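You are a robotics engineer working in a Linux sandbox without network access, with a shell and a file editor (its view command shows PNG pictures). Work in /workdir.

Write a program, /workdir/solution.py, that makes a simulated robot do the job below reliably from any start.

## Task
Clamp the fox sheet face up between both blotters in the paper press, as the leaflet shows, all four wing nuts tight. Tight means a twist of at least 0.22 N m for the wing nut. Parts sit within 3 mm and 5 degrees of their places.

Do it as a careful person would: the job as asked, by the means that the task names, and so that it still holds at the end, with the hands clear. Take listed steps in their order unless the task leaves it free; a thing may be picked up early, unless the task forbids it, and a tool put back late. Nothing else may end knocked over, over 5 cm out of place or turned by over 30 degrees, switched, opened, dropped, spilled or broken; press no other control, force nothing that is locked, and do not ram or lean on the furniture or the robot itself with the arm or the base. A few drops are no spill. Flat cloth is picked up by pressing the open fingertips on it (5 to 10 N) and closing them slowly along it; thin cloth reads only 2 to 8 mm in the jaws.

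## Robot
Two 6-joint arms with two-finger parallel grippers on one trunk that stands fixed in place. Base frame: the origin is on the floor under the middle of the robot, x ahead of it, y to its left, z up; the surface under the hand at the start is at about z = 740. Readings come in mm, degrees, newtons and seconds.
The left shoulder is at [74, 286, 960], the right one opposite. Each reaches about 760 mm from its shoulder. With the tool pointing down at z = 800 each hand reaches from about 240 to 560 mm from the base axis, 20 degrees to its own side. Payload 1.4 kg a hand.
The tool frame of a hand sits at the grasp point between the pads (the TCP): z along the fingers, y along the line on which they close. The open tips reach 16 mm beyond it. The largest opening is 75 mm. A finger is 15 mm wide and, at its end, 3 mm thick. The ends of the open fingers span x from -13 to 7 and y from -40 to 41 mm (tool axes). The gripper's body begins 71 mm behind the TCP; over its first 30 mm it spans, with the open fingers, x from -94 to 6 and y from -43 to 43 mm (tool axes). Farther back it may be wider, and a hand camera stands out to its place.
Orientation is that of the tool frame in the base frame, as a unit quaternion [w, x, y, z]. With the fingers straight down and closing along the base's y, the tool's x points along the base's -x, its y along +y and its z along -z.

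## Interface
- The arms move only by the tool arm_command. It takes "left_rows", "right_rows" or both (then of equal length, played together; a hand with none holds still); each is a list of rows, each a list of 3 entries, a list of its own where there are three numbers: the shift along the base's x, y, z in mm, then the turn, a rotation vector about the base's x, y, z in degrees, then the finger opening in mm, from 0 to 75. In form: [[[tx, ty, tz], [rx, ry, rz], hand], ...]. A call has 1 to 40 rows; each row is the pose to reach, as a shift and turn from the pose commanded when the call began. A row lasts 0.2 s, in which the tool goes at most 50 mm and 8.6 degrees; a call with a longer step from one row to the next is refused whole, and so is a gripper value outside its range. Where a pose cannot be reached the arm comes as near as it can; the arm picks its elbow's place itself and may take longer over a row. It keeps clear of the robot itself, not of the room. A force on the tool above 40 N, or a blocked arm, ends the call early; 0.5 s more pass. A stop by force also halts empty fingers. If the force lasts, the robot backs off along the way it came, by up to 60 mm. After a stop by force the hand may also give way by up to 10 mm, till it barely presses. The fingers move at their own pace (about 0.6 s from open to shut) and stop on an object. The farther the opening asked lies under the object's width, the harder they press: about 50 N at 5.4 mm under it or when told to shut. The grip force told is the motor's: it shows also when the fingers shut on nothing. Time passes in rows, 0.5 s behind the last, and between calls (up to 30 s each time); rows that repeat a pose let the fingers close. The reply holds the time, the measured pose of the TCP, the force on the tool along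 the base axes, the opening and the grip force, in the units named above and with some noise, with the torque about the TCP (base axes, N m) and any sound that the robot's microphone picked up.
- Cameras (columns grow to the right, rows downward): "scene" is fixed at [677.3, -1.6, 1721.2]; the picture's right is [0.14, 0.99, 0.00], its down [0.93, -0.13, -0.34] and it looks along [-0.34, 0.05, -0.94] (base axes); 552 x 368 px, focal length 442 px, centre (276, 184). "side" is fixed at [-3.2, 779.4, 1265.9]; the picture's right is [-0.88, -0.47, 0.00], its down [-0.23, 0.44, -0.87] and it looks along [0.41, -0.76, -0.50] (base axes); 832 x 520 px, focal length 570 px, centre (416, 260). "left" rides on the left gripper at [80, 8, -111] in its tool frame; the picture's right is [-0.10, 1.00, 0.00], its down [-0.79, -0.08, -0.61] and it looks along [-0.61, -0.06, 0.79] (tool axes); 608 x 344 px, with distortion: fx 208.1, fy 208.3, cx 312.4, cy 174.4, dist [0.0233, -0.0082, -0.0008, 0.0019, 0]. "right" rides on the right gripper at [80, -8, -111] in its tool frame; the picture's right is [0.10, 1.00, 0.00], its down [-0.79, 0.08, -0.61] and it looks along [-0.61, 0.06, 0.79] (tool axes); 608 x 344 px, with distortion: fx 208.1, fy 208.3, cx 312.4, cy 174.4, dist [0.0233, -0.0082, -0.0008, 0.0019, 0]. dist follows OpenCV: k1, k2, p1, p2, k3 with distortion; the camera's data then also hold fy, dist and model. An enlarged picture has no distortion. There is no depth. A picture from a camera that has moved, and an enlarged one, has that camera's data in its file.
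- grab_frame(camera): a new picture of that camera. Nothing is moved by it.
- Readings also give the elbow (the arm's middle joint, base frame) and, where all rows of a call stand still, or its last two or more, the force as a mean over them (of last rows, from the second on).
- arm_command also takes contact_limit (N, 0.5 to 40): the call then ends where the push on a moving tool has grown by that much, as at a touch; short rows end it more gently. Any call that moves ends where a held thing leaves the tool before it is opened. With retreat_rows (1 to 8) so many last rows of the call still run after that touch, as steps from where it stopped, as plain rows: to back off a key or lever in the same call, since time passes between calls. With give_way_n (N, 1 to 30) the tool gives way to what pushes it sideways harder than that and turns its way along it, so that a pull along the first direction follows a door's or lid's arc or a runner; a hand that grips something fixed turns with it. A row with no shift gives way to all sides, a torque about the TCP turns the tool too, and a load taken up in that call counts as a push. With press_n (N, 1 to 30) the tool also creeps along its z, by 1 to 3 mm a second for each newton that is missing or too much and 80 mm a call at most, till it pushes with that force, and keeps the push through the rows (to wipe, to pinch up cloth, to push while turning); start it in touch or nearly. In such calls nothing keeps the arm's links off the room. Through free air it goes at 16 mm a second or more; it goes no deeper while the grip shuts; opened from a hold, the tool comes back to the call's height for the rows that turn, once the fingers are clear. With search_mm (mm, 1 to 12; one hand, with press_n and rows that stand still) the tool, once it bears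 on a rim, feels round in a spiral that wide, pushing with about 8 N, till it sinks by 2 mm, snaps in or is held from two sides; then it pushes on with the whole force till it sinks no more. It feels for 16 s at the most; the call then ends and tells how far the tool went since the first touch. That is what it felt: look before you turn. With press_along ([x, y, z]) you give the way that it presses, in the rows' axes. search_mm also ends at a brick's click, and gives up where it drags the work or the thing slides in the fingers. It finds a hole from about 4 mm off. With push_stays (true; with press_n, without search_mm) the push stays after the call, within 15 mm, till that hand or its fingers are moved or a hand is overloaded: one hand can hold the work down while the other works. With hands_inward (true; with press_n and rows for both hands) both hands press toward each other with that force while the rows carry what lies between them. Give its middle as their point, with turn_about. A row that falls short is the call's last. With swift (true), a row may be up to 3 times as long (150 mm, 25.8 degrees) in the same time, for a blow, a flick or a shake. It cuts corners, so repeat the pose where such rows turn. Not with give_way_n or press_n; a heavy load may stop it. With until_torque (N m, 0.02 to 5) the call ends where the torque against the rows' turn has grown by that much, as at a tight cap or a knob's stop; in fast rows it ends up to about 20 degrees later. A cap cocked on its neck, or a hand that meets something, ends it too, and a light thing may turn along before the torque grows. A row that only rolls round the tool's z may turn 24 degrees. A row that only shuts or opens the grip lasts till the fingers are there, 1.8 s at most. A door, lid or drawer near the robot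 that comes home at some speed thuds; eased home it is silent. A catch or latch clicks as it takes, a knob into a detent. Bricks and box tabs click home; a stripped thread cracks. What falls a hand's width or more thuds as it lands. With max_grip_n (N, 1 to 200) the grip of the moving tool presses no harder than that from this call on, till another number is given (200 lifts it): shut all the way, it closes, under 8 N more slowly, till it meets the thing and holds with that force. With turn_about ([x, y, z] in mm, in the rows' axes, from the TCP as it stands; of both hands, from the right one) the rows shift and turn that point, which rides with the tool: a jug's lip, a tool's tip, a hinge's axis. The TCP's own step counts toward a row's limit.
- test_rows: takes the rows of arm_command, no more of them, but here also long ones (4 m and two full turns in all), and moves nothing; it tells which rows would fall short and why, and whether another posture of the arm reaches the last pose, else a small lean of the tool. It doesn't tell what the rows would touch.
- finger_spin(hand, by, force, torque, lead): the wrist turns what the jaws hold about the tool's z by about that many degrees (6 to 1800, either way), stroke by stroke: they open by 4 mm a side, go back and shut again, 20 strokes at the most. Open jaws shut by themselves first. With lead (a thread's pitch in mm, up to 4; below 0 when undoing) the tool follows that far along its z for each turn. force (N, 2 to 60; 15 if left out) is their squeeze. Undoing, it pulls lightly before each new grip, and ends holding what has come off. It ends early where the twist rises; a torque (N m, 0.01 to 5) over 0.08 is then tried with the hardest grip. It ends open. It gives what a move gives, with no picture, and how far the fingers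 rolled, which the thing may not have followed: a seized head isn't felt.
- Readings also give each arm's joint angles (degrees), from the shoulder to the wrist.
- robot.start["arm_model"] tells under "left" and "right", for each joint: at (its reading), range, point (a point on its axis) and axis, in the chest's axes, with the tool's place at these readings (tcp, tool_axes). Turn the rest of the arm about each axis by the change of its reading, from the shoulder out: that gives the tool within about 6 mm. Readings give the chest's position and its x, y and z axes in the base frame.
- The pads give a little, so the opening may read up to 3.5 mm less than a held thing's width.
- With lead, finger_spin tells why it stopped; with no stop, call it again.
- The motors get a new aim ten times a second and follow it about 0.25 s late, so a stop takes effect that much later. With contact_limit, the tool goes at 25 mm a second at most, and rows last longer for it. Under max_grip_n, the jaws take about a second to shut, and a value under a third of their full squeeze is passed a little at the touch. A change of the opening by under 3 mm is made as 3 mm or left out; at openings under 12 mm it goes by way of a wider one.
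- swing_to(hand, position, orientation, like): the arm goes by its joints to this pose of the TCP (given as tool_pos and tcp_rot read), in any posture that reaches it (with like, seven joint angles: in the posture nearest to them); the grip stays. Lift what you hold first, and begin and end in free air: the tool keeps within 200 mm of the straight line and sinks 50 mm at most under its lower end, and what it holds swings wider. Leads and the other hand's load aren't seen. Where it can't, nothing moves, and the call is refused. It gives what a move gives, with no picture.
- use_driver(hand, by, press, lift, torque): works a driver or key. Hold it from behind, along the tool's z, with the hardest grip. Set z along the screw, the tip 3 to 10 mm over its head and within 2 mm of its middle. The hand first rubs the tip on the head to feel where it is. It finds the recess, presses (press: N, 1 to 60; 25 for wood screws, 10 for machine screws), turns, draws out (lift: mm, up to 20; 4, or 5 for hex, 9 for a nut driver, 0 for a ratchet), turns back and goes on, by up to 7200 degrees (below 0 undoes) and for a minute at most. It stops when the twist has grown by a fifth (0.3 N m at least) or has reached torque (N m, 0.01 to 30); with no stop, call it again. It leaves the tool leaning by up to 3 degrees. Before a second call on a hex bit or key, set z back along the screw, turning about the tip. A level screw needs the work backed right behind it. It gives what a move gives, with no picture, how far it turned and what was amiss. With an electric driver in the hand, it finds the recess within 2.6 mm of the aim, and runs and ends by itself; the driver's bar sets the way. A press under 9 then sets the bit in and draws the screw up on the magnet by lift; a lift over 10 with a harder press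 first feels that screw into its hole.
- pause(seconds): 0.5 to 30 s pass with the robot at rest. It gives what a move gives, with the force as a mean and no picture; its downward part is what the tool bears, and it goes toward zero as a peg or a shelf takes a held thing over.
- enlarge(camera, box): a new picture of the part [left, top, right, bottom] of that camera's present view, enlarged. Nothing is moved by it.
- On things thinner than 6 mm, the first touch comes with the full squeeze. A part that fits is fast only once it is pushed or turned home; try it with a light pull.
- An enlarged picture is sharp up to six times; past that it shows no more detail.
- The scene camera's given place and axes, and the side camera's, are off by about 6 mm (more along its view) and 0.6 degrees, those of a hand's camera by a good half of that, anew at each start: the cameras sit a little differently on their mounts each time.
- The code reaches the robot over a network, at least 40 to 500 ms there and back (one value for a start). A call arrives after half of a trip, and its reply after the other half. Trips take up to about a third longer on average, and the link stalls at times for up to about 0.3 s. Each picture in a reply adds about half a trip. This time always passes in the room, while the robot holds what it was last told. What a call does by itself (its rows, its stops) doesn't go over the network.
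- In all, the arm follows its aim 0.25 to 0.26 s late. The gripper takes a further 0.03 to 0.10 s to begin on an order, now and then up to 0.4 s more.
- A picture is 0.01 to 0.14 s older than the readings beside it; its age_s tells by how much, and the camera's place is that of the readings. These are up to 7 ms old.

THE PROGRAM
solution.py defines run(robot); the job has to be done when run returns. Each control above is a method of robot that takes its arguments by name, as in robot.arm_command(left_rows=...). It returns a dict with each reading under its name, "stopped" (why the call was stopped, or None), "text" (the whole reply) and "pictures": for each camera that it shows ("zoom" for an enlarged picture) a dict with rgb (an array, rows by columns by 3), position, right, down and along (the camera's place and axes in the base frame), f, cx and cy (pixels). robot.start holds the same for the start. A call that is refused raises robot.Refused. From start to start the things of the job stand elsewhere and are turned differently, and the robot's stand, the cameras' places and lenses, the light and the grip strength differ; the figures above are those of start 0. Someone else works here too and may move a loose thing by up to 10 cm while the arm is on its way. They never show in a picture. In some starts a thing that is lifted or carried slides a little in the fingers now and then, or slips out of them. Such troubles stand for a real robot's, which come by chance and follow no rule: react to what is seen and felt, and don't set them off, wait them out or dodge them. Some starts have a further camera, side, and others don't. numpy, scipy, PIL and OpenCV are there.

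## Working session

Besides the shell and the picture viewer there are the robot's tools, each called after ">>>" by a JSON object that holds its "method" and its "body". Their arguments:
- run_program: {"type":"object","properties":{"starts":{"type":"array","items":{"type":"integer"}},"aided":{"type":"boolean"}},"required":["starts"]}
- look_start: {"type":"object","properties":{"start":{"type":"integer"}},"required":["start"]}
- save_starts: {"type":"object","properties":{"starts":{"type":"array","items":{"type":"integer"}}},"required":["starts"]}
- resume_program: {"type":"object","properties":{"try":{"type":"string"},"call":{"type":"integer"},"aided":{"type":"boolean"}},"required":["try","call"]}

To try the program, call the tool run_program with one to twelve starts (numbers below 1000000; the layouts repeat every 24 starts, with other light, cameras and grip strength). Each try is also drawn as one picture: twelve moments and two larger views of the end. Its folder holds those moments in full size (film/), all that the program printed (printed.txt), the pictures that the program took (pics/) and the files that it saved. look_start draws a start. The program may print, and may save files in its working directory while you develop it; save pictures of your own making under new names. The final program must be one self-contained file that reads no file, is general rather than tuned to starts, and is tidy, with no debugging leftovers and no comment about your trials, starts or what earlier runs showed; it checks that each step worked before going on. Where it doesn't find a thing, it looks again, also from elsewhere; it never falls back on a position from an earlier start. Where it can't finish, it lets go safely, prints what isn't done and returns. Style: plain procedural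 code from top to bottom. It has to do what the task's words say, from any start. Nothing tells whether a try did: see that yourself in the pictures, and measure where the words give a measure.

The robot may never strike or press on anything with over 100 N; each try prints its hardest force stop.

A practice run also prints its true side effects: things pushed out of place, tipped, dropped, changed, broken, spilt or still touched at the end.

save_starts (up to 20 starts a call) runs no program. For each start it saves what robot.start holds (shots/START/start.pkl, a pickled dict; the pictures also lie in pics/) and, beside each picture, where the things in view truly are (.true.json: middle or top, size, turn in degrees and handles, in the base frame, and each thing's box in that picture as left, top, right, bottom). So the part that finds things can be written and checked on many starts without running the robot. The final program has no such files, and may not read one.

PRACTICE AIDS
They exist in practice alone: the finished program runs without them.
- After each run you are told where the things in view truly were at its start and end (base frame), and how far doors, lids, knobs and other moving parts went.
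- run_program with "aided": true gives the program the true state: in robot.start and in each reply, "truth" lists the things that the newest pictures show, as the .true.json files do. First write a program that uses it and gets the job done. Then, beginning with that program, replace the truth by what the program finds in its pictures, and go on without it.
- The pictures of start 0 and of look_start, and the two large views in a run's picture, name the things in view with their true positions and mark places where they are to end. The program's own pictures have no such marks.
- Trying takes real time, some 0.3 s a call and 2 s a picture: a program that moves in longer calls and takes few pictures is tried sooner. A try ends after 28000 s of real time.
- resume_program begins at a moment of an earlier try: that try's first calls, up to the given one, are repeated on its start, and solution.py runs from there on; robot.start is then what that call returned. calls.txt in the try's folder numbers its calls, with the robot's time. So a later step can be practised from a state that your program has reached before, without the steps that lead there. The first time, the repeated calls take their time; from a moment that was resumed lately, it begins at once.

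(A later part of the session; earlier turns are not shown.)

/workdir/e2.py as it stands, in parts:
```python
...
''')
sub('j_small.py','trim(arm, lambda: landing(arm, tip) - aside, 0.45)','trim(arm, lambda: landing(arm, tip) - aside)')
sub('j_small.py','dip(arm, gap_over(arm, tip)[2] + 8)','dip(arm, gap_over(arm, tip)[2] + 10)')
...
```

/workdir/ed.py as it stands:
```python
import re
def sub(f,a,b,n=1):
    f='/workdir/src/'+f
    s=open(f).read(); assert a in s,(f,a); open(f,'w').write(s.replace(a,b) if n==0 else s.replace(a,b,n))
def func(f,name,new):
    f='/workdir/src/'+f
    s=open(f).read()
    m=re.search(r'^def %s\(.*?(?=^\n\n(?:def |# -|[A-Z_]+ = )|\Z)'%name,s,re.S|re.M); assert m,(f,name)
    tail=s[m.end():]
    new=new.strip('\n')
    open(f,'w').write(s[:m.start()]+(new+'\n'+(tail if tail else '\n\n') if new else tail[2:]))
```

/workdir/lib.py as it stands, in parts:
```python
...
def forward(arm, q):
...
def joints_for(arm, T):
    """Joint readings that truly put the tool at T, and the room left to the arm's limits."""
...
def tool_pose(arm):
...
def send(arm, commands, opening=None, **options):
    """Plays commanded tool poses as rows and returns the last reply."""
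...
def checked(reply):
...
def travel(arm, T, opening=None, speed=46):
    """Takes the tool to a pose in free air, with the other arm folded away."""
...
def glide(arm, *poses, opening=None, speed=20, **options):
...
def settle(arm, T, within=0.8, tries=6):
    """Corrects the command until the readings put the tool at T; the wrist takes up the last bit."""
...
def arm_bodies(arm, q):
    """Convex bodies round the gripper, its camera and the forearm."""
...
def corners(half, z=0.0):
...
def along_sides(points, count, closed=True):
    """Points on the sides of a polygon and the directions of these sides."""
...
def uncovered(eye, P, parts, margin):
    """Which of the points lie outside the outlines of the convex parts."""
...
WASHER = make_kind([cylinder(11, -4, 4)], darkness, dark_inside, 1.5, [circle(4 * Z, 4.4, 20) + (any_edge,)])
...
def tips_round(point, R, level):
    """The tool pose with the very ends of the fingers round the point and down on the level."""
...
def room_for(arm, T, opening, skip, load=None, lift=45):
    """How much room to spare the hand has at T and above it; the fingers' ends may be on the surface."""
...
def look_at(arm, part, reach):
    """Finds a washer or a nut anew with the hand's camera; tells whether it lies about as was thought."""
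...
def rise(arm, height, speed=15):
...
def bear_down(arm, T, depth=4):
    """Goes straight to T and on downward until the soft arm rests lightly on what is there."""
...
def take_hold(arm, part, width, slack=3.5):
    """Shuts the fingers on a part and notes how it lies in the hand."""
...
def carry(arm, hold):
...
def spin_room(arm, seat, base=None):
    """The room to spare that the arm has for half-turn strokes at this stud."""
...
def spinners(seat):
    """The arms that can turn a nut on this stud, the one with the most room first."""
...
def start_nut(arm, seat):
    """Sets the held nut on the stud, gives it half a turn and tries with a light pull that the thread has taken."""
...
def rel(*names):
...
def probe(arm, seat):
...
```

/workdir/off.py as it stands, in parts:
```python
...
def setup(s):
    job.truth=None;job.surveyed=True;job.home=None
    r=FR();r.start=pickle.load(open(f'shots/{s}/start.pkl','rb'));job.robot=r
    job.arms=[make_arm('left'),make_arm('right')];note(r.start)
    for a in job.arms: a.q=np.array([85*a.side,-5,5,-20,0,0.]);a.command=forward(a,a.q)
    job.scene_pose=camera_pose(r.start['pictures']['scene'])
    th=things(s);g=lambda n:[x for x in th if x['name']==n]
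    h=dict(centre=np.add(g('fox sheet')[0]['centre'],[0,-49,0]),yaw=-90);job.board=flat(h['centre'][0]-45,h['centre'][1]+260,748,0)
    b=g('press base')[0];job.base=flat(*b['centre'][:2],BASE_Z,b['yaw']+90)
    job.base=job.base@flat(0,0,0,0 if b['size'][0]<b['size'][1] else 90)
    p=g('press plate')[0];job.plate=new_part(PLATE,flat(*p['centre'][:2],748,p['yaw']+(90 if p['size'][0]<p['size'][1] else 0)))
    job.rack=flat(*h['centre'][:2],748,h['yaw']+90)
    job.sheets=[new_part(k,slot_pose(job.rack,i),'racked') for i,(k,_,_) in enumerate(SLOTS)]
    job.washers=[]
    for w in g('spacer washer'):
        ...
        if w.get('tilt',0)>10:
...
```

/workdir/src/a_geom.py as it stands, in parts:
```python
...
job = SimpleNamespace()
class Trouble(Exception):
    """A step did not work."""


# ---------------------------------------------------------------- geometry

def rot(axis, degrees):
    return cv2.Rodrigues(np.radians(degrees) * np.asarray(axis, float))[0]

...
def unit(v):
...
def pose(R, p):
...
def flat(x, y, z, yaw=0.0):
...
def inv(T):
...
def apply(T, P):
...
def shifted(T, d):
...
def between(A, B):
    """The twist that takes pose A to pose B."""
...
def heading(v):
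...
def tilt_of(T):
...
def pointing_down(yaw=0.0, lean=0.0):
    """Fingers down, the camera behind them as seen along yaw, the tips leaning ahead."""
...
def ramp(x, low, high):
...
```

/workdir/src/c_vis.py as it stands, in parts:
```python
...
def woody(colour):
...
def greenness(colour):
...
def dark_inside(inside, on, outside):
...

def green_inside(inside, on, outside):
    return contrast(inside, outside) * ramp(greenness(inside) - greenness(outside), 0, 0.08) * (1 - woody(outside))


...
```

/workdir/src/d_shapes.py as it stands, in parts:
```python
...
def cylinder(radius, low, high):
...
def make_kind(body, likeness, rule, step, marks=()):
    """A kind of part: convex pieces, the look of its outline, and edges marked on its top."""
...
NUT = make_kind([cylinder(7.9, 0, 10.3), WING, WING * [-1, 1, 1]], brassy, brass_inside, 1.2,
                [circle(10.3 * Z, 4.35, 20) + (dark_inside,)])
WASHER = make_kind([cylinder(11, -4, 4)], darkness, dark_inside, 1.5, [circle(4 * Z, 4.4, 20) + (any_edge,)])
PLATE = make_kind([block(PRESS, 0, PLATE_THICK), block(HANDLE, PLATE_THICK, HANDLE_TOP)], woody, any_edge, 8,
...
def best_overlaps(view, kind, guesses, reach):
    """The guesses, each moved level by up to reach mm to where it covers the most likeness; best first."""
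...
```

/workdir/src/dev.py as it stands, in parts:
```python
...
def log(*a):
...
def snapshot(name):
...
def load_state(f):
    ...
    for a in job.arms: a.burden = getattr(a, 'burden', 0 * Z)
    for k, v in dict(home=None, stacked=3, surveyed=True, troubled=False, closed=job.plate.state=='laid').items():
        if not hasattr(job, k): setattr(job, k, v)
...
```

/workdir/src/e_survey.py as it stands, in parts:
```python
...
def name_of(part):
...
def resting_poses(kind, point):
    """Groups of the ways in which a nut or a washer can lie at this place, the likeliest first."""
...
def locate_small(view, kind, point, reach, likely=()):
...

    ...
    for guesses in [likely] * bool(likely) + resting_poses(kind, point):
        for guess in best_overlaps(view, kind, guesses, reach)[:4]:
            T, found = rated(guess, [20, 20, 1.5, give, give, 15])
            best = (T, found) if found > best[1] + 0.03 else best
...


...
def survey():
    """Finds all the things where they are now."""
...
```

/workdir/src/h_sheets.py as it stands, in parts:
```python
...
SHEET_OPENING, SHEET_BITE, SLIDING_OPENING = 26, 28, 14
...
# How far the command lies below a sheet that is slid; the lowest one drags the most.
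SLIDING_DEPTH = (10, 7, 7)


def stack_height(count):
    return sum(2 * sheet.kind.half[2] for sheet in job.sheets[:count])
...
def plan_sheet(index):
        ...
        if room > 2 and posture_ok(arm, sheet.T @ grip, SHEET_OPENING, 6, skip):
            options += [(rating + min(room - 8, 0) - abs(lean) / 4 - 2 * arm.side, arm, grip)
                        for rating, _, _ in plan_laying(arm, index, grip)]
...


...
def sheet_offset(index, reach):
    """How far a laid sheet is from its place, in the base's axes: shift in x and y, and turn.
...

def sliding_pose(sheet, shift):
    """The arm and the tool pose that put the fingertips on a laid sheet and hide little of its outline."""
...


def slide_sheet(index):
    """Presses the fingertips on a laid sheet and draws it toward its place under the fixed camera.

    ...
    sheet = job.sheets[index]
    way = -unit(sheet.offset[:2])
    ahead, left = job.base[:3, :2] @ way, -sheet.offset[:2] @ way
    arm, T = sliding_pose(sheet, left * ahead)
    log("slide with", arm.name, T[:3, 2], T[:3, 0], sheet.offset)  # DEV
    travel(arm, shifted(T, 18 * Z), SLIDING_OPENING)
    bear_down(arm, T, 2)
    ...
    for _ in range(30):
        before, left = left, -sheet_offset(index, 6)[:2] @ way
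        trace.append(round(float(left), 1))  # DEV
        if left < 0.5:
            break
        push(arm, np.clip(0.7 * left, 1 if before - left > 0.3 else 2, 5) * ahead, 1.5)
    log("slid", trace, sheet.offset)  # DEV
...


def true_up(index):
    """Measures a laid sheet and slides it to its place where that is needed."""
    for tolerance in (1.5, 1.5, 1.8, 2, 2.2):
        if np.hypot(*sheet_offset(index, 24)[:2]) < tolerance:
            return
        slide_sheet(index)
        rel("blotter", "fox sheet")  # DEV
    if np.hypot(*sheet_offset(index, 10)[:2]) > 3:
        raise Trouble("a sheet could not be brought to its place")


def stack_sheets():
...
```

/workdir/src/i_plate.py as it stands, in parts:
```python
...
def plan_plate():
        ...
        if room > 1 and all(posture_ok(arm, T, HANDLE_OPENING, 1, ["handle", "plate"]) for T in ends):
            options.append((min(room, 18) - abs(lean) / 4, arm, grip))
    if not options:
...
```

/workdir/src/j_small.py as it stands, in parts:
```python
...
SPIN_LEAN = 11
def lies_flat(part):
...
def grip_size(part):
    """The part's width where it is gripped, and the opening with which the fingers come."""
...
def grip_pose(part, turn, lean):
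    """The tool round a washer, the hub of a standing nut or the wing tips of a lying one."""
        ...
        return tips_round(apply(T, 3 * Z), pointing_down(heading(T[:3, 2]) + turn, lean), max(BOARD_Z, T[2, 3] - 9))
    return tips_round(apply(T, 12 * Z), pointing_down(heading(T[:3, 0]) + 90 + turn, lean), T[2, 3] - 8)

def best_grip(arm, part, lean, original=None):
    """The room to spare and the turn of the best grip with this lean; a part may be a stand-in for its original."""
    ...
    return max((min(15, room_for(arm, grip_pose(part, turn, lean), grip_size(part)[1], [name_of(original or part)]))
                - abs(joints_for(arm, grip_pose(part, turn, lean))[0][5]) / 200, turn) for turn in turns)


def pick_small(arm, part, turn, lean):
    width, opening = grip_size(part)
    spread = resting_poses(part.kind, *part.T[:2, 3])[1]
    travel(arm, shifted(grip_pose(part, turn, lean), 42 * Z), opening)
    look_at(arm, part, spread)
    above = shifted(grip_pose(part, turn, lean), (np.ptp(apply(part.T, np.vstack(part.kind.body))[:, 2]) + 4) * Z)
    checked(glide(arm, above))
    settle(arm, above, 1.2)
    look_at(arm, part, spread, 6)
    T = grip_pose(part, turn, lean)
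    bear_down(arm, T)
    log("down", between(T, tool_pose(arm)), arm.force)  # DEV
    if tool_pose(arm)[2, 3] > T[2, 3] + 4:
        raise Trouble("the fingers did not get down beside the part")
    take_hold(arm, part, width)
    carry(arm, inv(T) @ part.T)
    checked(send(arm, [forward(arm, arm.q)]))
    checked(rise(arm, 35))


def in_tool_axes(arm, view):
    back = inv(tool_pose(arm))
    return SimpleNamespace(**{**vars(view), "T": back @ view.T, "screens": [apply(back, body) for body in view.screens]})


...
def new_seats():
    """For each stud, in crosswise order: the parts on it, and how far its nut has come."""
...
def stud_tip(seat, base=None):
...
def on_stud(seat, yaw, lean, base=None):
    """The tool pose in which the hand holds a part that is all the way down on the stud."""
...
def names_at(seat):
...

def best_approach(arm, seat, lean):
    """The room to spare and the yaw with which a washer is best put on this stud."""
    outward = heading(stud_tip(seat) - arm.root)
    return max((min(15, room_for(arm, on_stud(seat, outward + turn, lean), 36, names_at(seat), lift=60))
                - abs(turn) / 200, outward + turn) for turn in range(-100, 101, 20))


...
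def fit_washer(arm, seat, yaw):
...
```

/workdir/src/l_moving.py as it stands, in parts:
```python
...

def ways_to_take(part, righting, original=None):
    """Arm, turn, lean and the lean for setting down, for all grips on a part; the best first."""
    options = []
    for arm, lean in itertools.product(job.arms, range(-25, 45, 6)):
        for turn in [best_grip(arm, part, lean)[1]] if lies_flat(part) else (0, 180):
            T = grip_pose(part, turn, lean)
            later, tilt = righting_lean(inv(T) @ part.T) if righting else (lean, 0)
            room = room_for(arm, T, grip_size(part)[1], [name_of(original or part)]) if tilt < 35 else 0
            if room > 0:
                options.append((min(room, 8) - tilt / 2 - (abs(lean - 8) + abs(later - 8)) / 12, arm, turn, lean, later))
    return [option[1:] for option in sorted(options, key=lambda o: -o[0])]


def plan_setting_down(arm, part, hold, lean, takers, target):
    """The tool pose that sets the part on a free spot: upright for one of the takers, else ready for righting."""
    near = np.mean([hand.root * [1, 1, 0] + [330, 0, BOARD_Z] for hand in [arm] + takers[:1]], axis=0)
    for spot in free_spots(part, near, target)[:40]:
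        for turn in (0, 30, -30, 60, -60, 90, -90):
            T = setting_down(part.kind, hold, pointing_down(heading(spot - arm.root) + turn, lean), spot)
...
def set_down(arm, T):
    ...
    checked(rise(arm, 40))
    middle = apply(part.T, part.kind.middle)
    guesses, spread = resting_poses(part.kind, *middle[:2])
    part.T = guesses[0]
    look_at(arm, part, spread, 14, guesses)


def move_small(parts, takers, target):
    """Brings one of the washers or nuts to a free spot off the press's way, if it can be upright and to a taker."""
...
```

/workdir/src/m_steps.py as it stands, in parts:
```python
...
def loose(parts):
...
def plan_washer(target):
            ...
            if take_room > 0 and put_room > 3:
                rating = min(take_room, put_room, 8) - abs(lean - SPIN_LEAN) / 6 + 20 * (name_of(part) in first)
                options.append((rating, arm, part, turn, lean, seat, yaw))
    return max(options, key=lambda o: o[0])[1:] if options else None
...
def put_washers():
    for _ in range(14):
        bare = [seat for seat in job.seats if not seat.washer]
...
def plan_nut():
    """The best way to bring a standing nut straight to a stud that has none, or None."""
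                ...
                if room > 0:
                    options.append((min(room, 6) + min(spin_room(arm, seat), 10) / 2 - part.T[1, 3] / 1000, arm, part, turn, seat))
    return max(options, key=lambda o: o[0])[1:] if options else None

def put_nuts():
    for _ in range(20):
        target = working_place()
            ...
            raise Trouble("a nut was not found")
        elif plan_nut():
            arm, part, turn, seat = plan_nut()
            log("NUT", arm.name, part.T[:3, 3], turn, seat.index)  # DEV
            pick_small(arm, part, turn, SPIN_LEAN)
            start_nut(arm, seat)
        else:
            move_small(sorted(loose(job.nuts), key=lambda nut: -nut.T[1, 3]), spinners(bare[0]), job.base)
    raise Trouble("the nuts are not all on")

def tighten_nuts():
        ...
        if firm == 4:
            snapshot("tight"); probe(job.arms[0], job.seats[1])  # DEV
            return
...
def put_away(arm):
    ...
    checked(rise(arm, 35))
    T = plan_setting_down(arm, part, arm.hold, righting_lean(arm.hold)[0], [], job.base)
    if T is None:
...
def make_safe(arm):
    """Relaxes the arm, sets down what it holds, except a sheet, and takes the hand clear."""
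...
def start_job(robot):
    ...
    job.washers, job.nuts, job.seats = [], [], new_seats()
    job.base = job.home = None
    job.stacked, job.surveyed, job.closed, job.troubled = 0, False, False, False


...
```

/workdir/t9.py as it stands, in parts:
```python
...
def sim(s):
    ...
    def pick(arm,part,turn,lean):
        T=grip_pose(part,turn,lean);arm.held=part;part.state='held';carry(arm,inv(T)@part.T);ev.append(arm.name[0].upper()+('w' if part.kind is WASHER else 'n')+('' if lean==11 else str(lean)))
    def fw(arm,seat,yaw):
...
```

View /workdir/pics/m.png

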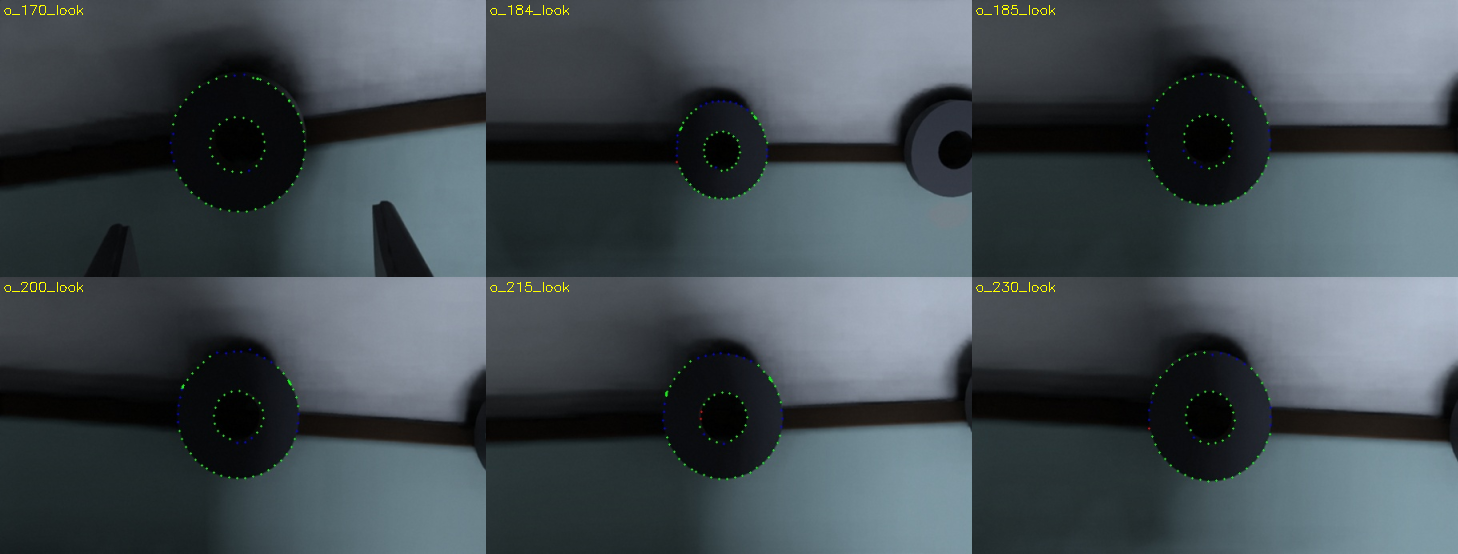

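```bash
cd /workdir; grep -h '_look' runs/04[0-4]*/log.txt | awk '{print $NF}' | sort -n | awk '{a[int($1*10)]++} END {for (k=0;k<=10;k++) print k/10, a[k]}' | tr '\n' ';'; echo; grep '_look' runs/04[0-4]*/log.txt | awk '$NF<0.7 {print $1,$3,$NF}' | sed 's/runs.//;s/.log.txt.*[0-9] \([0-9]*_look\)/ \1/' | tr '\n' ';'; echo; grep '_seated' runs/04[0-4]*/log.txt | awk '{print $NF}' | sort -n | awk '{a[int($1*10)]++} END {for (k=0;k<=10;k++) print k/10, a[k]}' | tr '\n' ';'
```

```text
0 4;0.1 1;0.2 3;0.3 6;0.4 11;0.5 6;0.6 12;0.7 27;0.8 62;0.9 282;1 43;
040_start0 116_look 0.20;040_start3 103_look 0.69;040_start3 153_look 0.59;040_start7 072_look 0.03;041_start11 169_look 0.68;041_start11 185_look 0.21;041_start11 215_look 0.67;041_start11 230_look 0.19;041_start12 098_look 0.51;041_start12 099_look 0.57;041_start12 111_look 0.38;041_start12 123_look 0.43;041_start12 135_look 0.30;041_start12 147_look 0.52;041_start12 148_look 0.55;041_start12 160_look 0.31;041_start12 172_look 0.28;041_start14 127_look 0.65;041_start14 186_look 0.69;041_start14 187_look 0.65;041_start18 126_look 0.64;041_start23 233_look 0.58;041_start23 241_look 0.40;041_start23 248_look 0.40;041_start23 255_look 0.41;041_start23 262_look 0.40;041_start23 269_look 0.40;041_start23 276_look 0.42;041_start23 283_look 0.40;041_start3 094_look 0.62;041_start3 095_look 0.60;041_start3 108_look 0.05;041_start3 148_look 0.61;041_start3 197_look 0.35;041_start3 219_look 0.40;041_start3 226_look 0.40;041_start3 249_look 0.42;041_start3 256_look 0.39;041_start3 266_look 0.36;041_start5 211_look 0.63;041_start6 189_look 0.69;044_start18 030_look 0.05;044_start5 030_look 0.03;
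0 35;0.1 18;0.2 4;0.3 ;0.4 ;0.5 ;0.6 2;0.7 3;0.8 16;0.9 39;1 2;
```

```bash
cd /workdir; r=runs; python3 mm.py 3 0.8 $r/041_start3/dbg/094_look.jpg $r/041_start3/dbg/148_look.jpg $r/041_start14/dbg/127_look.jpg $r/041_start14/dbg/187_look.jpg $r/041_start18/dbg/126_look.jpg $r/041_start23/dbg/233_look.jpg $r/041_start5/dbg/211_look.jpg $r/040_start3/dbg/153_look.jpg $r/041_start12/dbg/098_look.jpg
```

```text
(no output)
```

View /workdir/pics/m.png

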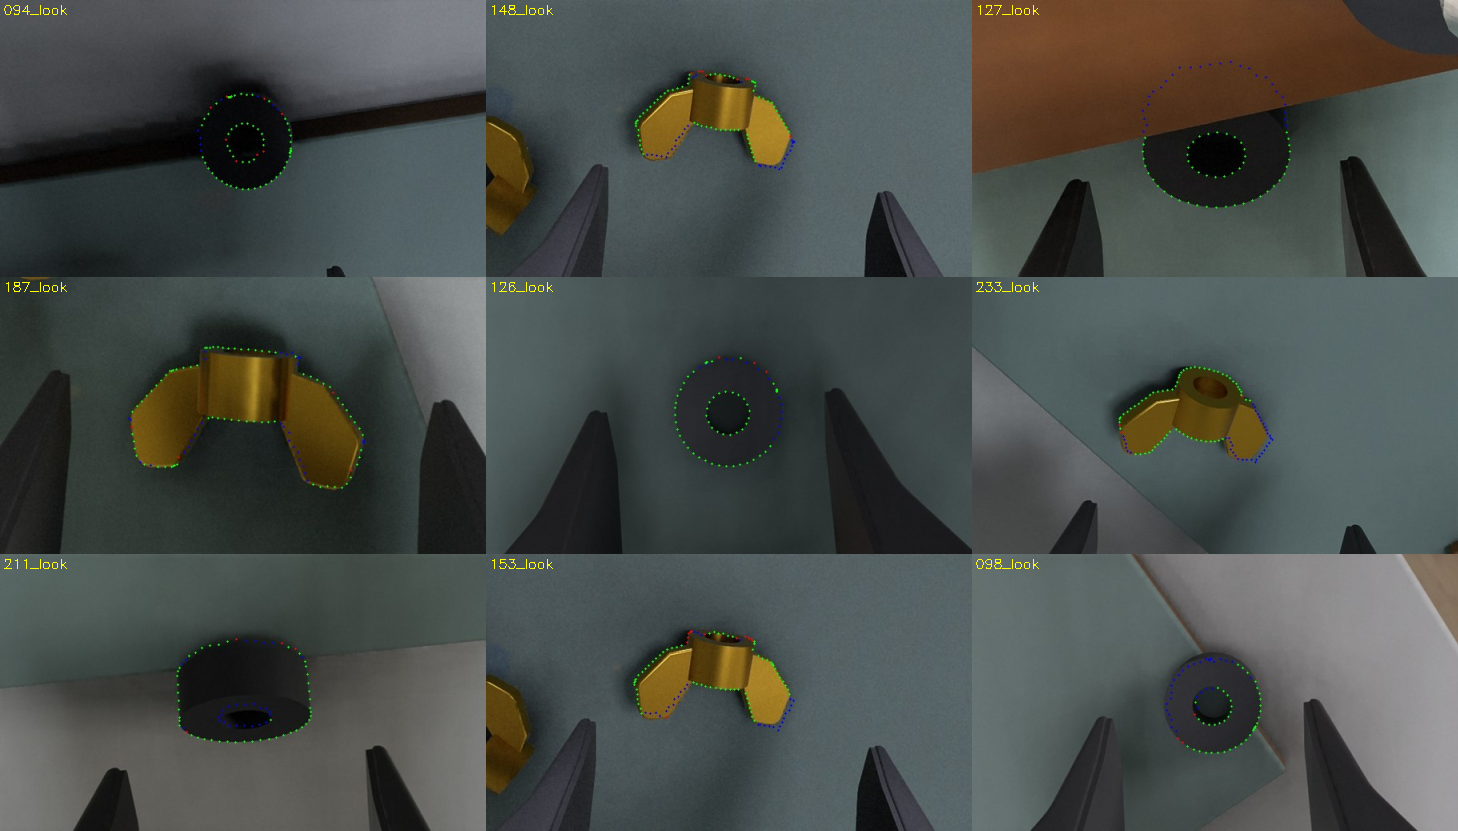

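```bash
cd /workdir; cat > /tmp/e3.py <<'EOF'
from ed import *
sub('c_vis.py','''def green_inside(''','''def grey_inside(inside, on, outside):
    less_green = (greenness(outside) - greenness(inside) - 0.04) * ramp(outside[..., 1], 15, 40) * (1 - woody(inside))
    return np.maximum(dark_inside(inside, on, outside), less_green / 2)


def green_inside(''')
sub('d_shapes.py','''WASHER = make_kind([cylinder(11, -4, 4)], darkness, dark_inside, 1.5,''','''WASHER = make_kind([cylinder(11, -4, 4)], darkness, grey_inside, 1.5,''')
sub('e_survey.py','''best_overlaps(view, kind, guesses, reach)[:4]:
            T, found = rated''','''best_overlaps(view, kind, guesses, reach)[:4] + guesses[:1]:
            T, found = rated''')
# nuts: stepwise righting
sub('j_small.py','''    return tips_round(apply(T, 12 * Z), pointing_down(heading(T[:3, 0]) + 90 + turn, lean), T[2, 3] - 8)''',
'''    level = apply(T, np.vstack(NUT.body))[:, 2].min()
    return tips_round(apply(T, 12 * Z), pointing_down(heading(T[:3, 0]) + 90 + turn, lean), level)''')
func('j_small.py','pick_small','''
def pick_small(arm, part, turn, lean):
    """Takes a washer or a nut, unless the hand's camera shows it lying otherwise than was thought; tells which."""
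    width, opening = grip_size(part)
    travel(arm, shifted(grip_pose(part, turn, lean), 42 * Z), opening)
    if not look_at(arm, part, 18):
        return False
    above = shifted(grip_pose(part, turn, lean), (np.ptp(apply(part.T, np.vstack(part.kind.body))[:, 2]) + 4) * Z)
    checked(glide(arm, above))
    settle(arm, above, 1.2)
    if not look_at(arm, part, 6):
        checked(rise(arm, 25))
        return False
    T = grip_pose(part, turn, lean)
    bear_down(arm, T)
    log("down", between(T, tool_pose(arm)), arm.force)  # DEV
    if tool_pose(arm)[2, 3] > T[2, 3] + 4:
        raise Trouble("the fingers did not get down beside the part")
    take_hold(arm, part, width)
    carry(arm, inv(T) @ part.T)
    checked(send(arm, [forward(arm, arm.q)]))
    checked(rise(arm, 35))
    return True
''')
sub('j_small.py','''                - abs(joints_for(arm, grip_pose(part, turn, lean))[0][5]) / 200, turn) for turn in turns)''',
'''                - abs(joints_for(arm, grip_pose(part, turn, lean))[0][5]) / 200, turn) for turn in turns)''')
func('l_moving.py','righting_lean','''
def righting_lean(hold, wanted=0):
    """The lean in which the hand holds the part most nearly at the wanted tilt, and by how much it misses that."""
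    miss, lean = min((abs(tilt_of(pose(pointing_down(0, lean), 0 * Z) @ hold) - wanted), lean) for lean in range(-28, 45, 3))
    return lean, miss
''')
func('l_moving.py','ways_to_take','''
def ways_to_take(part, righting, original=None):
    """Arm, turn, lean and the lean for setting down, for all grips on a part; the best first.

    A nut that has tipped beyond its side is righted in steps, from one way of resting to the next.
    """
    options, tilt = [], tilt_of(part.T)
    wanted, allowed = (0, 35) if tilt < 105 else (85, 12) if tilt < 150 else (118, 12)
    for arm, lean in itertools.product(job.arms, range(-25, 45, 6)):
        for turn in [best_grip(arm, part, lean)[1]] if lies_flat(part) else (0, 180):
            T = grip_pose(part, turn, lean)
            later, miss = righting_lean(inv(T) @ part.T, wanted) if righting else (lean, 0)
            room = room_for(arm, T, grip_size(part)[1], [name_of(original or part)]) if miss < allowed else 0
            if room > 0:
                rating = min(room, 8) - miss / 2 - (abs(lean - 8) + abs(later - 8)) / 12 + whim()
                options.append((rating, arm, turn, lean, later))
    return [option[1:] for option in sorted(options, key=lambda o: -o[0])]
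''')
sub('l_moving.py','''    middle = apply(part.T, part.kind.middle)
    guesses, spread = resting_poses(part.kind, *middle[:2])
    part.T = guesses[0]
    look_at(arm, part, spread, 14, guesses)
''','''    look_at(arm, part, 14)
''')
sub('l_moving.py','''                    pick_small(arm, part, turn, lean)
                    return set_down(arm, T)
''','''                    if pick_small(arm, part, turn, lean):
                        set_down(arm, T)
                    return
''')
sub('m_steps.py','''            pick_small(arm, part, turn, lean)
            fit_washer(arm, seat, yaw)
''','''            if pick_small(arm, part, turn, lean):
                fit_washer(arm, seat, yaw)
''')
sub('m_steps.py','''        elif plan_nut():
            arm, part, turn, seat = plan_nut()
            log("NUT", arm.name, part.T[:3, 3], turn, seat.index)  # DEV
            pick_small(arm, part, turn, SPIN_LEAN)
            start_nut(arm, seat)
        else:
            move_small(sorted(loose(job.nuts), key=lambda nut: -nut.T[1, 3]), spinners(bare[0]), job.base)
''','''        else:
            bring_nut(bare[0])
''')
sub('m_steps.py','''def put_nuts():
    for _ in range(20):''','''def bring_nut(bare):
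    """Starts a nut on a stud or, where none lies ready for that, moves one to where it can be taken to the bare one."""
    option = plan_nut()
    if option:
        arm, part, turn, seat = option
        log("NUT", arm.name, part.T[:3, 3], turn, seat.index)  # DEV
        if pick_small(arm, part, turn, SPIN_LEAN):
            start_nut(arm, seat)
    else:
        move_small(sorted(loose(job.nuts), key=lambda nut: -nut.T[1, 3] - 30 * whim()), spinners(bare), job.base)


def put_nuts():
    for _ in range(30):''')
sub('m_steps.py','for _ in range(14):','for _ in range(20):')
sub('m_steps.py','''abs(lean - SPIN_LEAN) / 6 + 20 * (name_of(part) in first)
''','''abs(lean - SPIN_LEAN) / 6 + 20 * (name_of(part) in first) + whim()
''')
sub('m_steps.py','''                    options.append((min(room, 6) + min(spin_room(arm, seat), 10) / 2 - part.T[1, 3] / 1000, arm, part, turn, seat))''',
'''                    rating = min(room, 6) + min(spin_room(arm, seat), 10) / 2 - part.T[1, 3] / 1000 + whim()
                    options.append((rating, arm, part, turn, seat))''')
sub('a_geom.py','''    """A step did not work."""
''','''    """A step did not work."""


def whim():
    """A random amount for rating a choice; it grows with the setbacks in a row, so that other ways get tried."""
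    return 2.5 * job.setbacks * job.chance.random()
''')
func('m_steps.py','attempt','''
def progress():
    return job.stacked + job.closed + sum(bool(seat.washer) + bool(seat.nut) + seat.down for seat in job.seats)


def attempt(step):
    """Runs a step; after trouble it makes the hands safe, looks round anew and goes on with the step."""
    job.setbacks, reached = 0, progress()
    while True:
        try:
            if job.troubled:
                for arm in job.arms:
                    make_safe(arm)
                survey()
                job.troubled = False
            return step()
        except (Trouble, job.robot.Refused) as trouble:
            log("TROUBLE", step.__name__, repr(trouble)); snapshot("trouble%d" % job.calls)  # DEV
            job.setbacks = 1 if progress() > reached else job.setbacks + 1
            job.troubled, reached = True, max(reached, progress())
            if job.setbacks == 8:
                raise Trouble(str(trouble))
''')
sub('m_steps.py','''    job.base = job.home = None
''','''    job.base = job.home = None
    job.setbacks, job.chance = 0, np.random.default_rng(0)
''')
sub('dev.py','''dict(home=None, stacked=3,''','''dict(setbacks=0, chance=np.random.default_rng(0), home=None, stacked=3,''')
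EOF
python3 /tmp/e3.py; python3 build.py; sed -i 's/job.truth=None;job.surveyed=True;job.home=None/job.truth=None;job.surveyed=True;job.home=None;job.setbacks=0;job.chance=np.random.default_rng(0)/' off.py; sed -i "s/else str(lean)))$/else str(lean)));return True/" t9.py; grep -n "def pick" -A1 t9.py | cut -c1-250; for x in "18 126" "12 98" "3 94" "14 127" "5 211"; do set -- $x; python3 t20.py runs/041_start$1 plate $2 $(($2+1)) w; done;  for x in "3 148" "23 233" "14 186" "6 189"; do set -- $x; python3 t20.py runs/041_start$1 washers $2 $(($2+1)) n; done
```

```text
9:    def pick(arm,part,turn,lean):
10-        T=grip_pose(part,turn,lean);arm.held=part;part.state='held';carry(arm,inv(T)@part.T);ev.append(arm.name[0].upper()+('w' if part.kind is WASHER else 'n')+('' if lean==11 else str(lean)));return True
126_look [390.27 365.71 753.63] t1 0.79 0.1s |  [-0.33 -0.66  1.78 -0.48  0.8   0.03] 0.64
098_look [279.85 561.2  754.47] t0 0.96 0.1s |  [ 2.27  2.33  1.09  8.83 -1.71  5.1 ] 0.51
099_look [279.45 561.3  754.42] t1 0.94 0.0s |  [-0.84 -0.14  2.78  4.41 -0.78 -0.06] 0.57
094_look [370.24 283.92 749.27] t39 0.83 0.1s |  [0.75 0.1  0.77 1.43 2.29 0.91] 0.62
095_look [371.38 284.37 749.06] t44 0.79 0.1s |  [ 0.33 -0.21 -0.16 -6.29  2.29 -5.22] 0.60
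127_look [451.97 128.47 750.8 ] t1 0.64 0.1s |  [-0.27  0.17 -0.59 -0.02  0.49  0.06] 0.65
128_look [389.97 338.81 752.87] t1 1.00 0.0s |  [-0.78  1.9   0.85  0.6   0.39 -0.01] 0.99
211_look [416.97 612.65 751.48] t36 0.73 0.1s |  [-0.24 -0.62  0.65  3.36 -2.83 -3.99] 0.63
212_look [403.51 422.7  753.02] t1 1.00 0.0s |  [-4.32  0.47  0.98  0.79 -0.19  0.03] 1.00
148_look [422.09 -69.9  755.95] t89 0.82 0.5s |  [-4.02 -2.21 -1.4  -4.37  1.41 -2.5 ] 0.61
149_look [422.4  -69.42 755.75] t89 0.82 0.5s | [ -0.22   0.68   1.25 -12.02   6.64  -1.3 ] 0.83
233_look [ 437.96 -201.22  755.36] t88 0.95 0.1s | [ -0.69  -2.95  -0.88 -10.31   7.63  -7.5 ] 0.58
234_look [ 438.66 -200.78  755.71] t88 0.91 0.1s |  [ 0.61  0.92  0.8  -5.04  6.19 -4.33] 0.92
186_look [ 358.26 -251.79  756.28] t87 0.67 0.5s |  [-4.32 -2.11 -0.77  2.41  0.94 -1.71] 0.69
187_look [ 358.24 -252.01  758.06] t88 0.79 0.5s |  [-0.2   0.38  0.33  2.65  5.31 -0.48] 0.65
189_look [ 387.93 -165.41  759.43] t91 0.68 0.5s |  [-0.96 -1.98  1.   -0.09 -0.32  0.29] 0.69
```

```bash
cd /workdir; cat > /tmp/e4.py <<'EOF'
from ed import *
func('a_geom.py','whim','')
func('m_steps.py','attempt','''
def whim():
    """A random amount for rating a choice; it grows with the setbacks since the last progress, so other ways get tried."""
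    return 2.5 * job.setbacks * job.chance.random() if job.setbacks and progress() <= job.reached else 0.0


def attempt(step):
    """Runs a step; after trouble it makes the hands safe, looks round anew and goes on with the step."""
    job.setbacks, job.reached = 0, progress()
    while True:
        try:
            if job.troubled:
                for arm in job.arms:
                    make_safe(arm)
                survey()
                job.troubled = False
            return step()
        except (Trouble, job.robot.Refused) as trouble:
            log("TROUBLE", step.__name__, repr(trouble)); snapshot("trouble%d" % job.calls)  # DEV
            job.setbacks = 1 if progress() > job.reached else job.setbacks + 1
            job.troubled, job.reached = True, max(job.reached, progress())
            if job.setbacks == 8:
                raise Trouble(str(trouble))
''')
func('j_small.py','best_grip','''
def roomiest(arm, choices, opening, skip, lift=45):
    """Of the choices (tool pose, yaw), the room to spare and the yaw of the best; the wrist is rather left straight."""
    rated = []
    for T, yaw in choices:
        room = min(15, room_for(arm, T, opening, skip, lift=lift))
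        rated.append((room - abs(joints_for(arm, T)[0][5]) / 200 + whim() * (room > 4), room, yaw))
    return max(rated)[1:]


def best_grip(arm, part, lean, original=None):
    """The room to spare and the turn of the best grip with this lean; a part may be a stand-in for its original."""
    turns = range(0, 360, 20) if part.kind is WASHER and lies_flat(part) else (0, 180)
    return roomiest(arm, [(grip_pose(part, turn, lean), turn) for turn in turns], grip_size(part)[1], [name_of(original or part)])
''')
func('j_small.py','best_approach','''
def best_approach(arm, seat, lean):
    """The room to spare and the yaw with which a washer is best put on this stud."""
    yaws = heading(stud_tip(seat) - arm.root) + np.arange(-100, 101, 20)
    return roomiest(arm, [(on_stud(seat, yaw, lean), yaw) for yaw in yaws], 36, names_at(seat), 60)
''')
sub('h_sheets.py','abs(lean) / 4 - 2 * arm.side, arm, grip)','abs(lean) / 4 - 2 * arm.side + whim(), arm, grip)')
sub('i_plate.py','options.append((min(room, 18) - abs(lean) / 4, arm, grip))','options.append((min(room, 18) - abs(lean) / 4 + whim(), arm, grip))')
sub('h_sheets.py','''SLIDING_DEPTH = (10, 7, 7)
''','''SLIDING_DEPTH = (10, 7, 7)
# How far from its middle, on the mean, a sliding sheet rubs on what lies under it.
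RUB_RADIUS = 55
''')
func('h_sheets.py','sliding_pose','''
def way_home(offset, spot):
    """The shift that takes a spot of a sheet with this offset to where the spot belongs."""
    return -offset * [1, 1, 0] - np.radians(offset[2]) * np.cross(Z, spot)


def left_askew(offset, spot):
    """How many mm the sheet is still out of place, by its turn about the spot, when that spot is drawn home."""
    moment = RUB_RADIUS ** 2 * np.radians(offset[2]) - np.cross(spot, offset * [1, 1, 0])[2]
    return abs(moment) / np.hypot(RUB_RADIUS, np.linalg.norm(spot))


def sliding_poses(sheet, spot):
    """The rating, the arm and the tool pose of each way to put the fingertips on the spot; hiding the outline counts against it."""
    skip = [name_of(other) for other in job.sheets if other.state == "laid"]
    outline = apply(sheet.T, along_sides(corners(sheet.kind.half), 8)[0])
    point, shift = apply(sheet.T, spot + sheet.kind.half[2] * Z), job.base[:3, :3] @ way_home(sheet.offset, spot)
    for arm, lean, turn in itertools.product(job.arms, (0, 8, 16, 24), range(-100, 101, 25)):
        outward = unit((point - arm.root) * [1, 1, 0])
        R = rot(np.cross(outward, Z), lean) @ pointing_down(heading(outward) + turn)
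        T = tips_round(point, R, point[2])
        q, room = joints_for(arm, T)
        room = min(room, joints_for(arm, shifted(T, shift + 20 * unit(shift)))[1])
        if room > 4 and room_for(arm, T, SLIDING_OPENING, skip, lift=25) > 0:
            shown = uncovered(job.scene_pose[:3, 3], outline, arm_bodies(arm, q), 4).reshape(2, 2, -1)
            yield (min(room, 15) - lean / 3 - 20 * abs(R[2, 1]) + 2 * shown.sum((0, 2)).min()
                   - np.linalg.norm(point - arm.root) / 20 + whim(), arm, T)


def plan_sliding(sheet):
    """The spot, the arm and the tool pose with which a laid sheet is best drawn to its place."""
    spots = np.array(list(itertools.product((-50, -25, 0, 25, 50), (-34, -17, 0, 17, 34), [0])), float)
    options, tried = [], 0
    for spot in sorted(spots, key=lambda spot: left_askew(sheet.offset, spot)):
        poses = list(sliding_poses(sheet, spot))
        options += [(rating - 7 * max(0.7, left_askew(sheet.offset, spot)), spot, arm, T) for rating, arm, T in poses]
        tried += bool(poses)
        if tried == 8:
            break
    if not options:
        raise Trouble("no hand can reach a sheet that is out of place")
    return max(options, key=lambda o: o[0])[1:]
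''')
sub('h_sheets.py','''    way = -unit(sheet.offset[:2])
    ahead, left = job.base[:3, :2] @ way, -sheet.offset[:2] @ way
    arm, T = sliding_pose(sheet, left * ahead)
    log("slide with", arm.name, T[:3, 2], T[:3, 0], sheet.offset)  # DEV
''','''    spot, arm, T = plan_sliding(sheet)
    way = unit(way_home(sheet.offset, spot))
    ahead, left = job.base[:3, :3] @ way, way_home(sheet.offset, spot) @ way
    log("slide with", arm.name, spot[:2], left_askew(sheet.offset, spot), T[:3, 2], sheet.offset)  # DEV
''')
sub('h_sheets.py','''-sheet_offset(index, 6)[:2] @ way
''','''way_home(sheet_offset(index, 6), spot) @ way
''')
sub('h_sheets.py','np.clip(0.7 * left, 1 if before - left > 0.3 else 2, 5)','np.clip(0.5 * left, 1 if before - left > 0.3 else 2, 4)')
func('h_sheets.py','true_up','''
def true_up(index):
    """Measures a laid sheet and slides it to its place where that is needed."""
    for shift, turn in ((1.5, 2.3), (1.5, 2.3), (1.8, 2.6), (1.8, 3), (2, 3), (2.2, 3.4), (2.4, 3.8)):
        offset = sheet_offset(index, 24)
        if np.hypot(*offset[:2]) < shift and abs(offset[2]) < turn:
            return
        slide_sheet(index)
        rel("blotter", "fox sheet")  # DEV
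    raise Trouble("a sheet could not be brought to its place")
''')
sub('m_steps.py','''snapshot("tight"); probe(job.arms[0], job.seats[1])  # DEV''','''snapshot("tight")  # DEV''')
EOF
python3 /tmp/e4.py; python3 build.py; sed -n 20,32p src/a_geom.py >/dev/null; grep -n -A6 "class Trouble" src/a_geom.py
cat > t21.py <<'EOF'
from off import *
import time
for s in (0,21,23,3):
    setup(s);job.seats=new_seats()
    sh=job.sheets[0];sh.state='laid'
    for off in ([1,13,0],[0,0,5],[3,0,-2],[-2,2,1],[-4,-2,-6]):
        sh.offset=np.array(off,float);sh.T=job.base@flat(off[0],off[1],1,off[2])
        t0=time.time();spot,arm,T=plan_sliding(sh)
        print(s,off,spot[:2],arm.name,'%.1f'%left_askew(sh.offset,spot),way_home(sh.offset,spot)[:2],T[:3,2],'%.1fs'%(time.time()-t0))
EOF
python3 t21.py
```

```text
33:class Trouble(Exception):
34-    """A step did not work."""
35-
36-
37-# ---------------------------------------------------------------- geometry
38-
39-def rot(axis, degrees):
0 [1, 13, 0] [ 0. 17.] left 0.3 [ -1. -13.] [ 0.36 -0.19 -0.91] 1.3s
0 [0, 0, 5] [-50.  34.] left 3.2 [2.97 4.36] [ 0.  0. -1.] 1.3s
0 [3, 0, -2] [-50.  34.] left 0.0 [-4.19 -1.75] [ 0.  0. -1.] 1.4s
0 [-2, 2, 1] [-25.  34.] left 0.5 [ 2.59 -1.56] [ 0.24 -0.13 -0.96] 1.1s
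0 [-4, -2, -6] [-50. -34.] right 3.4 [ 7.56 -3.24] [ 0.  0. -1.] 1.1s
21 [1, 13, 0] [ 0. 17.] left 0.3 [ -1. -13.] [ 0.37 -0.16 -0.91] 0.8s
21 [0, 0, 5] [-50.  34.] left 3.2 [2.97 4.36] [ 0.25 -0.12 -0.96] 0.8s
21 [3, 0, -2] [-50.  34.] left 0.0 [-4.19 -1.75] [ 0.25 -0.12 -0.96] 0.9s
21 [-2, 2, 1] [-25.  34.] left 0.5 [ 2.59 -1.56] [ 0.37 -0.17 -0.91] 0.6s
21 [-4, -2, -6] [-50. -34.] right 3.4 [ 7.56 -3.24] [ 0.22  0.16 -0.96] 0.6s
23 [1, 13, 0] [ 0. 17.] left 0.3 [ -1. -13.] [ 0.  0. -1.] 1.1s
23 [0, 0, 5] [50. 34.] left 3.2 [ 2.97 -4.36] [ 0.  0. -1.] 1.0s
23 [3, 0, -2] [50. 34.] left 0.0 [-4.19  1.75] [ 0.  0. -1.] 1.0s
23 [-2, 2, 1] [ 50. -17.] left 0.2 [ 1.7  -2.87] [ 0.  0. -1.] 1.1s
23 [-4, -2, -6] [ 50. -34.] left 1.0 [7.56 7.24] [ 0.  0. -1.] 1.1s
3 [1, 13, 0] [ 0. 34.] left 0.5 [ -1. -13.] [ 0.14 -0.03 -0.99] 0.9s
3 [0, 0, 5] [-50.  34.] left 3.2 [2.97 4.36] [ 0.  0. -1.] 0.9s
3 [3, 0, -2] [-50.  34.] left 0.0 [-4.19 -1.75] [ 0.  0. -1.] 1.0s
3 [-2, 2, 1] [-25.  34.] left 0.5 [ 2.59 -1.56] [ 0.14 -0.03 -0.99] 0.8s
3 [-4, -2, -6] [-50. -34.] left 3.4 [ 7.56 -3.24] [ 0.  0. -1.] 0.7s
```

```bash
cd /workdir; (python3 t9.py 0 1 2 3 4 5 6 7 8 9 10 11 > /tmp/a.txt 2>&1 & python3 t9.py 12 13 14 15 16 17 18 19 20 21 22 23 > /tmp/b.txt 2>&1; wait); cat /tmp/a.txt /tmp/b.txt
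```

```text
0 Lw>2 Lw>1 Rw5~t0 Ln~t90 TOW(-124,100,-3) Lw>0 Rw22>3 Rn>2 Ln>0 Ln>1 Rn5~t0 Ln>3 back left 10s
1 Lw>2 Lw>1 Lw22>0 TOW(-74,70,-3) Lw-1~t1 Lw>3 Ln>0 Ln>2 Ln41~t21 Ln>1 Ln41~t21 Ln>3 back left 6s
2 Lw>2 Lw>1 Lw22>0 TOW(-74,70,-3) Lw>3 Ln>0 Rn41~t21 Ln>2 Ln41~t21 Ln>1 Rn5~t0 Ln>3 back left 6s
3 Lw>2 Lw>1 Lw23~t1 TOW(-116,113,-4) Lw>0 Lw22>3 Ln>0 Ln41~t21 Ln>2 Rn-13~t33 Ln>1 Rn5~t0 Ln>3 back left 7s
4 Lw>2 Lw>1 Lw~t1 Lw41~t0 TOW(-91,74,-1) Lw>0 Lw>3 Ln>0 Ln>2 Rn5~t0 Ln>1 Rn5~t0 Ln>3 back left 6s
5 Lw>2 Lw>1 TOW(-119,91,1) Lw>0 Lw-1~t1 Lw>3 Ln>0 Ln>2 Rn5~t0 Ln>1 Rn5~t0 Ln>3 back left 7s
6 Lw>1 Lw22>2 TOW(-96,169,-17) Lw>0 Lw>3 Rn>2 Rn41~t21 Ln>0 Rn5~t0 Ln>1 Rn5~t0 Ln>3 back left 7s
7 Lw>2 Lw>1 Lw~t5 TOW(-102,87,-2) Lw>0 Lw-19~t0 Lw>3 Rn>2 Ln>0 Rn29~t90 Rn-25~t21 Ln>1 Rn17~t0 Ln>3 back left 6s
8 Lw>2 Lw>1 TOW(-111,89,-1) Lw>0 Lw>3 Ln41~t21 Ln>0 Ln41~t21 Ln>2 Rn5~t0 Ln>1 Rn5~t0 Ln>3 back left 7s
9 Lw>2 Lw>1 Lw22>0 TOW(-102,87,-2) Lw~t0 Lw>3 Rn>2 Ln>0 Rn5~t0 Ln>1 Rn5~t0 Ln>3 back left 7s
10 Lw22>2 Lw>1 Lw~t0 TOW(-111,89,-1) Lw>0 Lw~t1 Lw>3 Ln>0 Rn5~t0 Ln>2 Rn5~t0 Ln>1 Ln5~t90 Ln>3 back left 6s
11 Lw>2 Lw>1 Lw5~t9 Lw5~t5 TOW(-91,108,-8) Lw>0 Lw>3 Rn>2 Rn>3 Rn5~t0 Ln>0 Rn-13~t33 Ln>1 back left 9s
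12 Lw>0 Lw>2 Lw>1 Lw22>3 TOW(-40,30,0) Ln>0 Ln>2 Ln>1 Rn41~t21 Ln>3 back left 6s
13 Lw>2 Lw0>1 Lw22>0 TOW(-57,67,-5) Lw-25~t1 Lw>3 Rn>2 Rn41~t21 Ln>0 Ln41~t21 Ln>1 Rn5~t0 Ln>3 back left 7s
14 Lw>1 Lw22>2 Lw5~t0 Lw5~t0 TOW(-96,169,-17) Lw>0 Lw>3 Rn>2 Rn5~t0 Ln>0 Rn41~t21 Ln>1 Rn5~t0 Ln>3 back left 8s
15 Lw>2 Lw>1 TOW(-102,122,-8) Lw>0 Lw>3 Rn>2 Ln>0 Rn5~t0 Ln>1 Rn-13~t33 Ln>3 back left 6s
16 Lw>2 Lw>1 Lw-1~t9 TOW(-77,82,-5) Lw>0 Lw-25~t1 Lw>3 Rn>2 Ln>0 Rn5~t0 Ln>1 Rn5~t0 Ln>3 back left 7s
17 Lw>2 Lw>1 Lw22>0 TOW(-102,87,-2) Lw>3 Rn>2 Ln>0 Ln41~t21 Ln>1 Rn-13~t33 Ln>3 back left 7s
18 Lw>2 Lw>1 Lw22>0 Lw~t1 TOW(-91,74,-1) Lw>3 Ln>0 Ln41~t21 Ln>2 Rn5~t0 Ln>1 Rn5~t0 Ln>3 back left 6s
19 Lw>2 Lw>1 Lw22>0 Lw-1~t16 TOW(-77,82,-5) Lw>3 Rn>2 Ln>0 Rn5~t0 Ln>1 Rn~t90 Rn5~t0 Ln>3 back left 8s
20 Lw>2 Lw>1 Lw22>0 TOW(-103,86,-2) Lw5~t5 Lw>3 Rn>2 Ln>0 Rn-13~t33 Ln>1 Rn-13~t33 Ln>3 back left 9s
21 Lw>1 Lw22>2 TOW(-121,174,-14) Lw-25~t0 Lw>0 Lw-1~t1 Lw>3 Rn5~t0 Ln>0 Rn41~t21 Ln>2 Rn5~t0 Ln>1 Rn5~t0 Ln>3 back left 7s
22 Lw0>2 Lw>1 Lw>3 TOW(-21,30,-0) Lw23~t1 Lw>0 Ln>0 Rn>3 Rn-19~t27 Ln>2 Ln5~t90 Ln>1 back left 5s
23 Lw>0 Lw>3 TOW(-91,83,6) Lw>2 Lw>1 Ln>0 Ln>2 Rn5~t0 Ln>1 Ln41~t21 Ln>3 back left 6s
```

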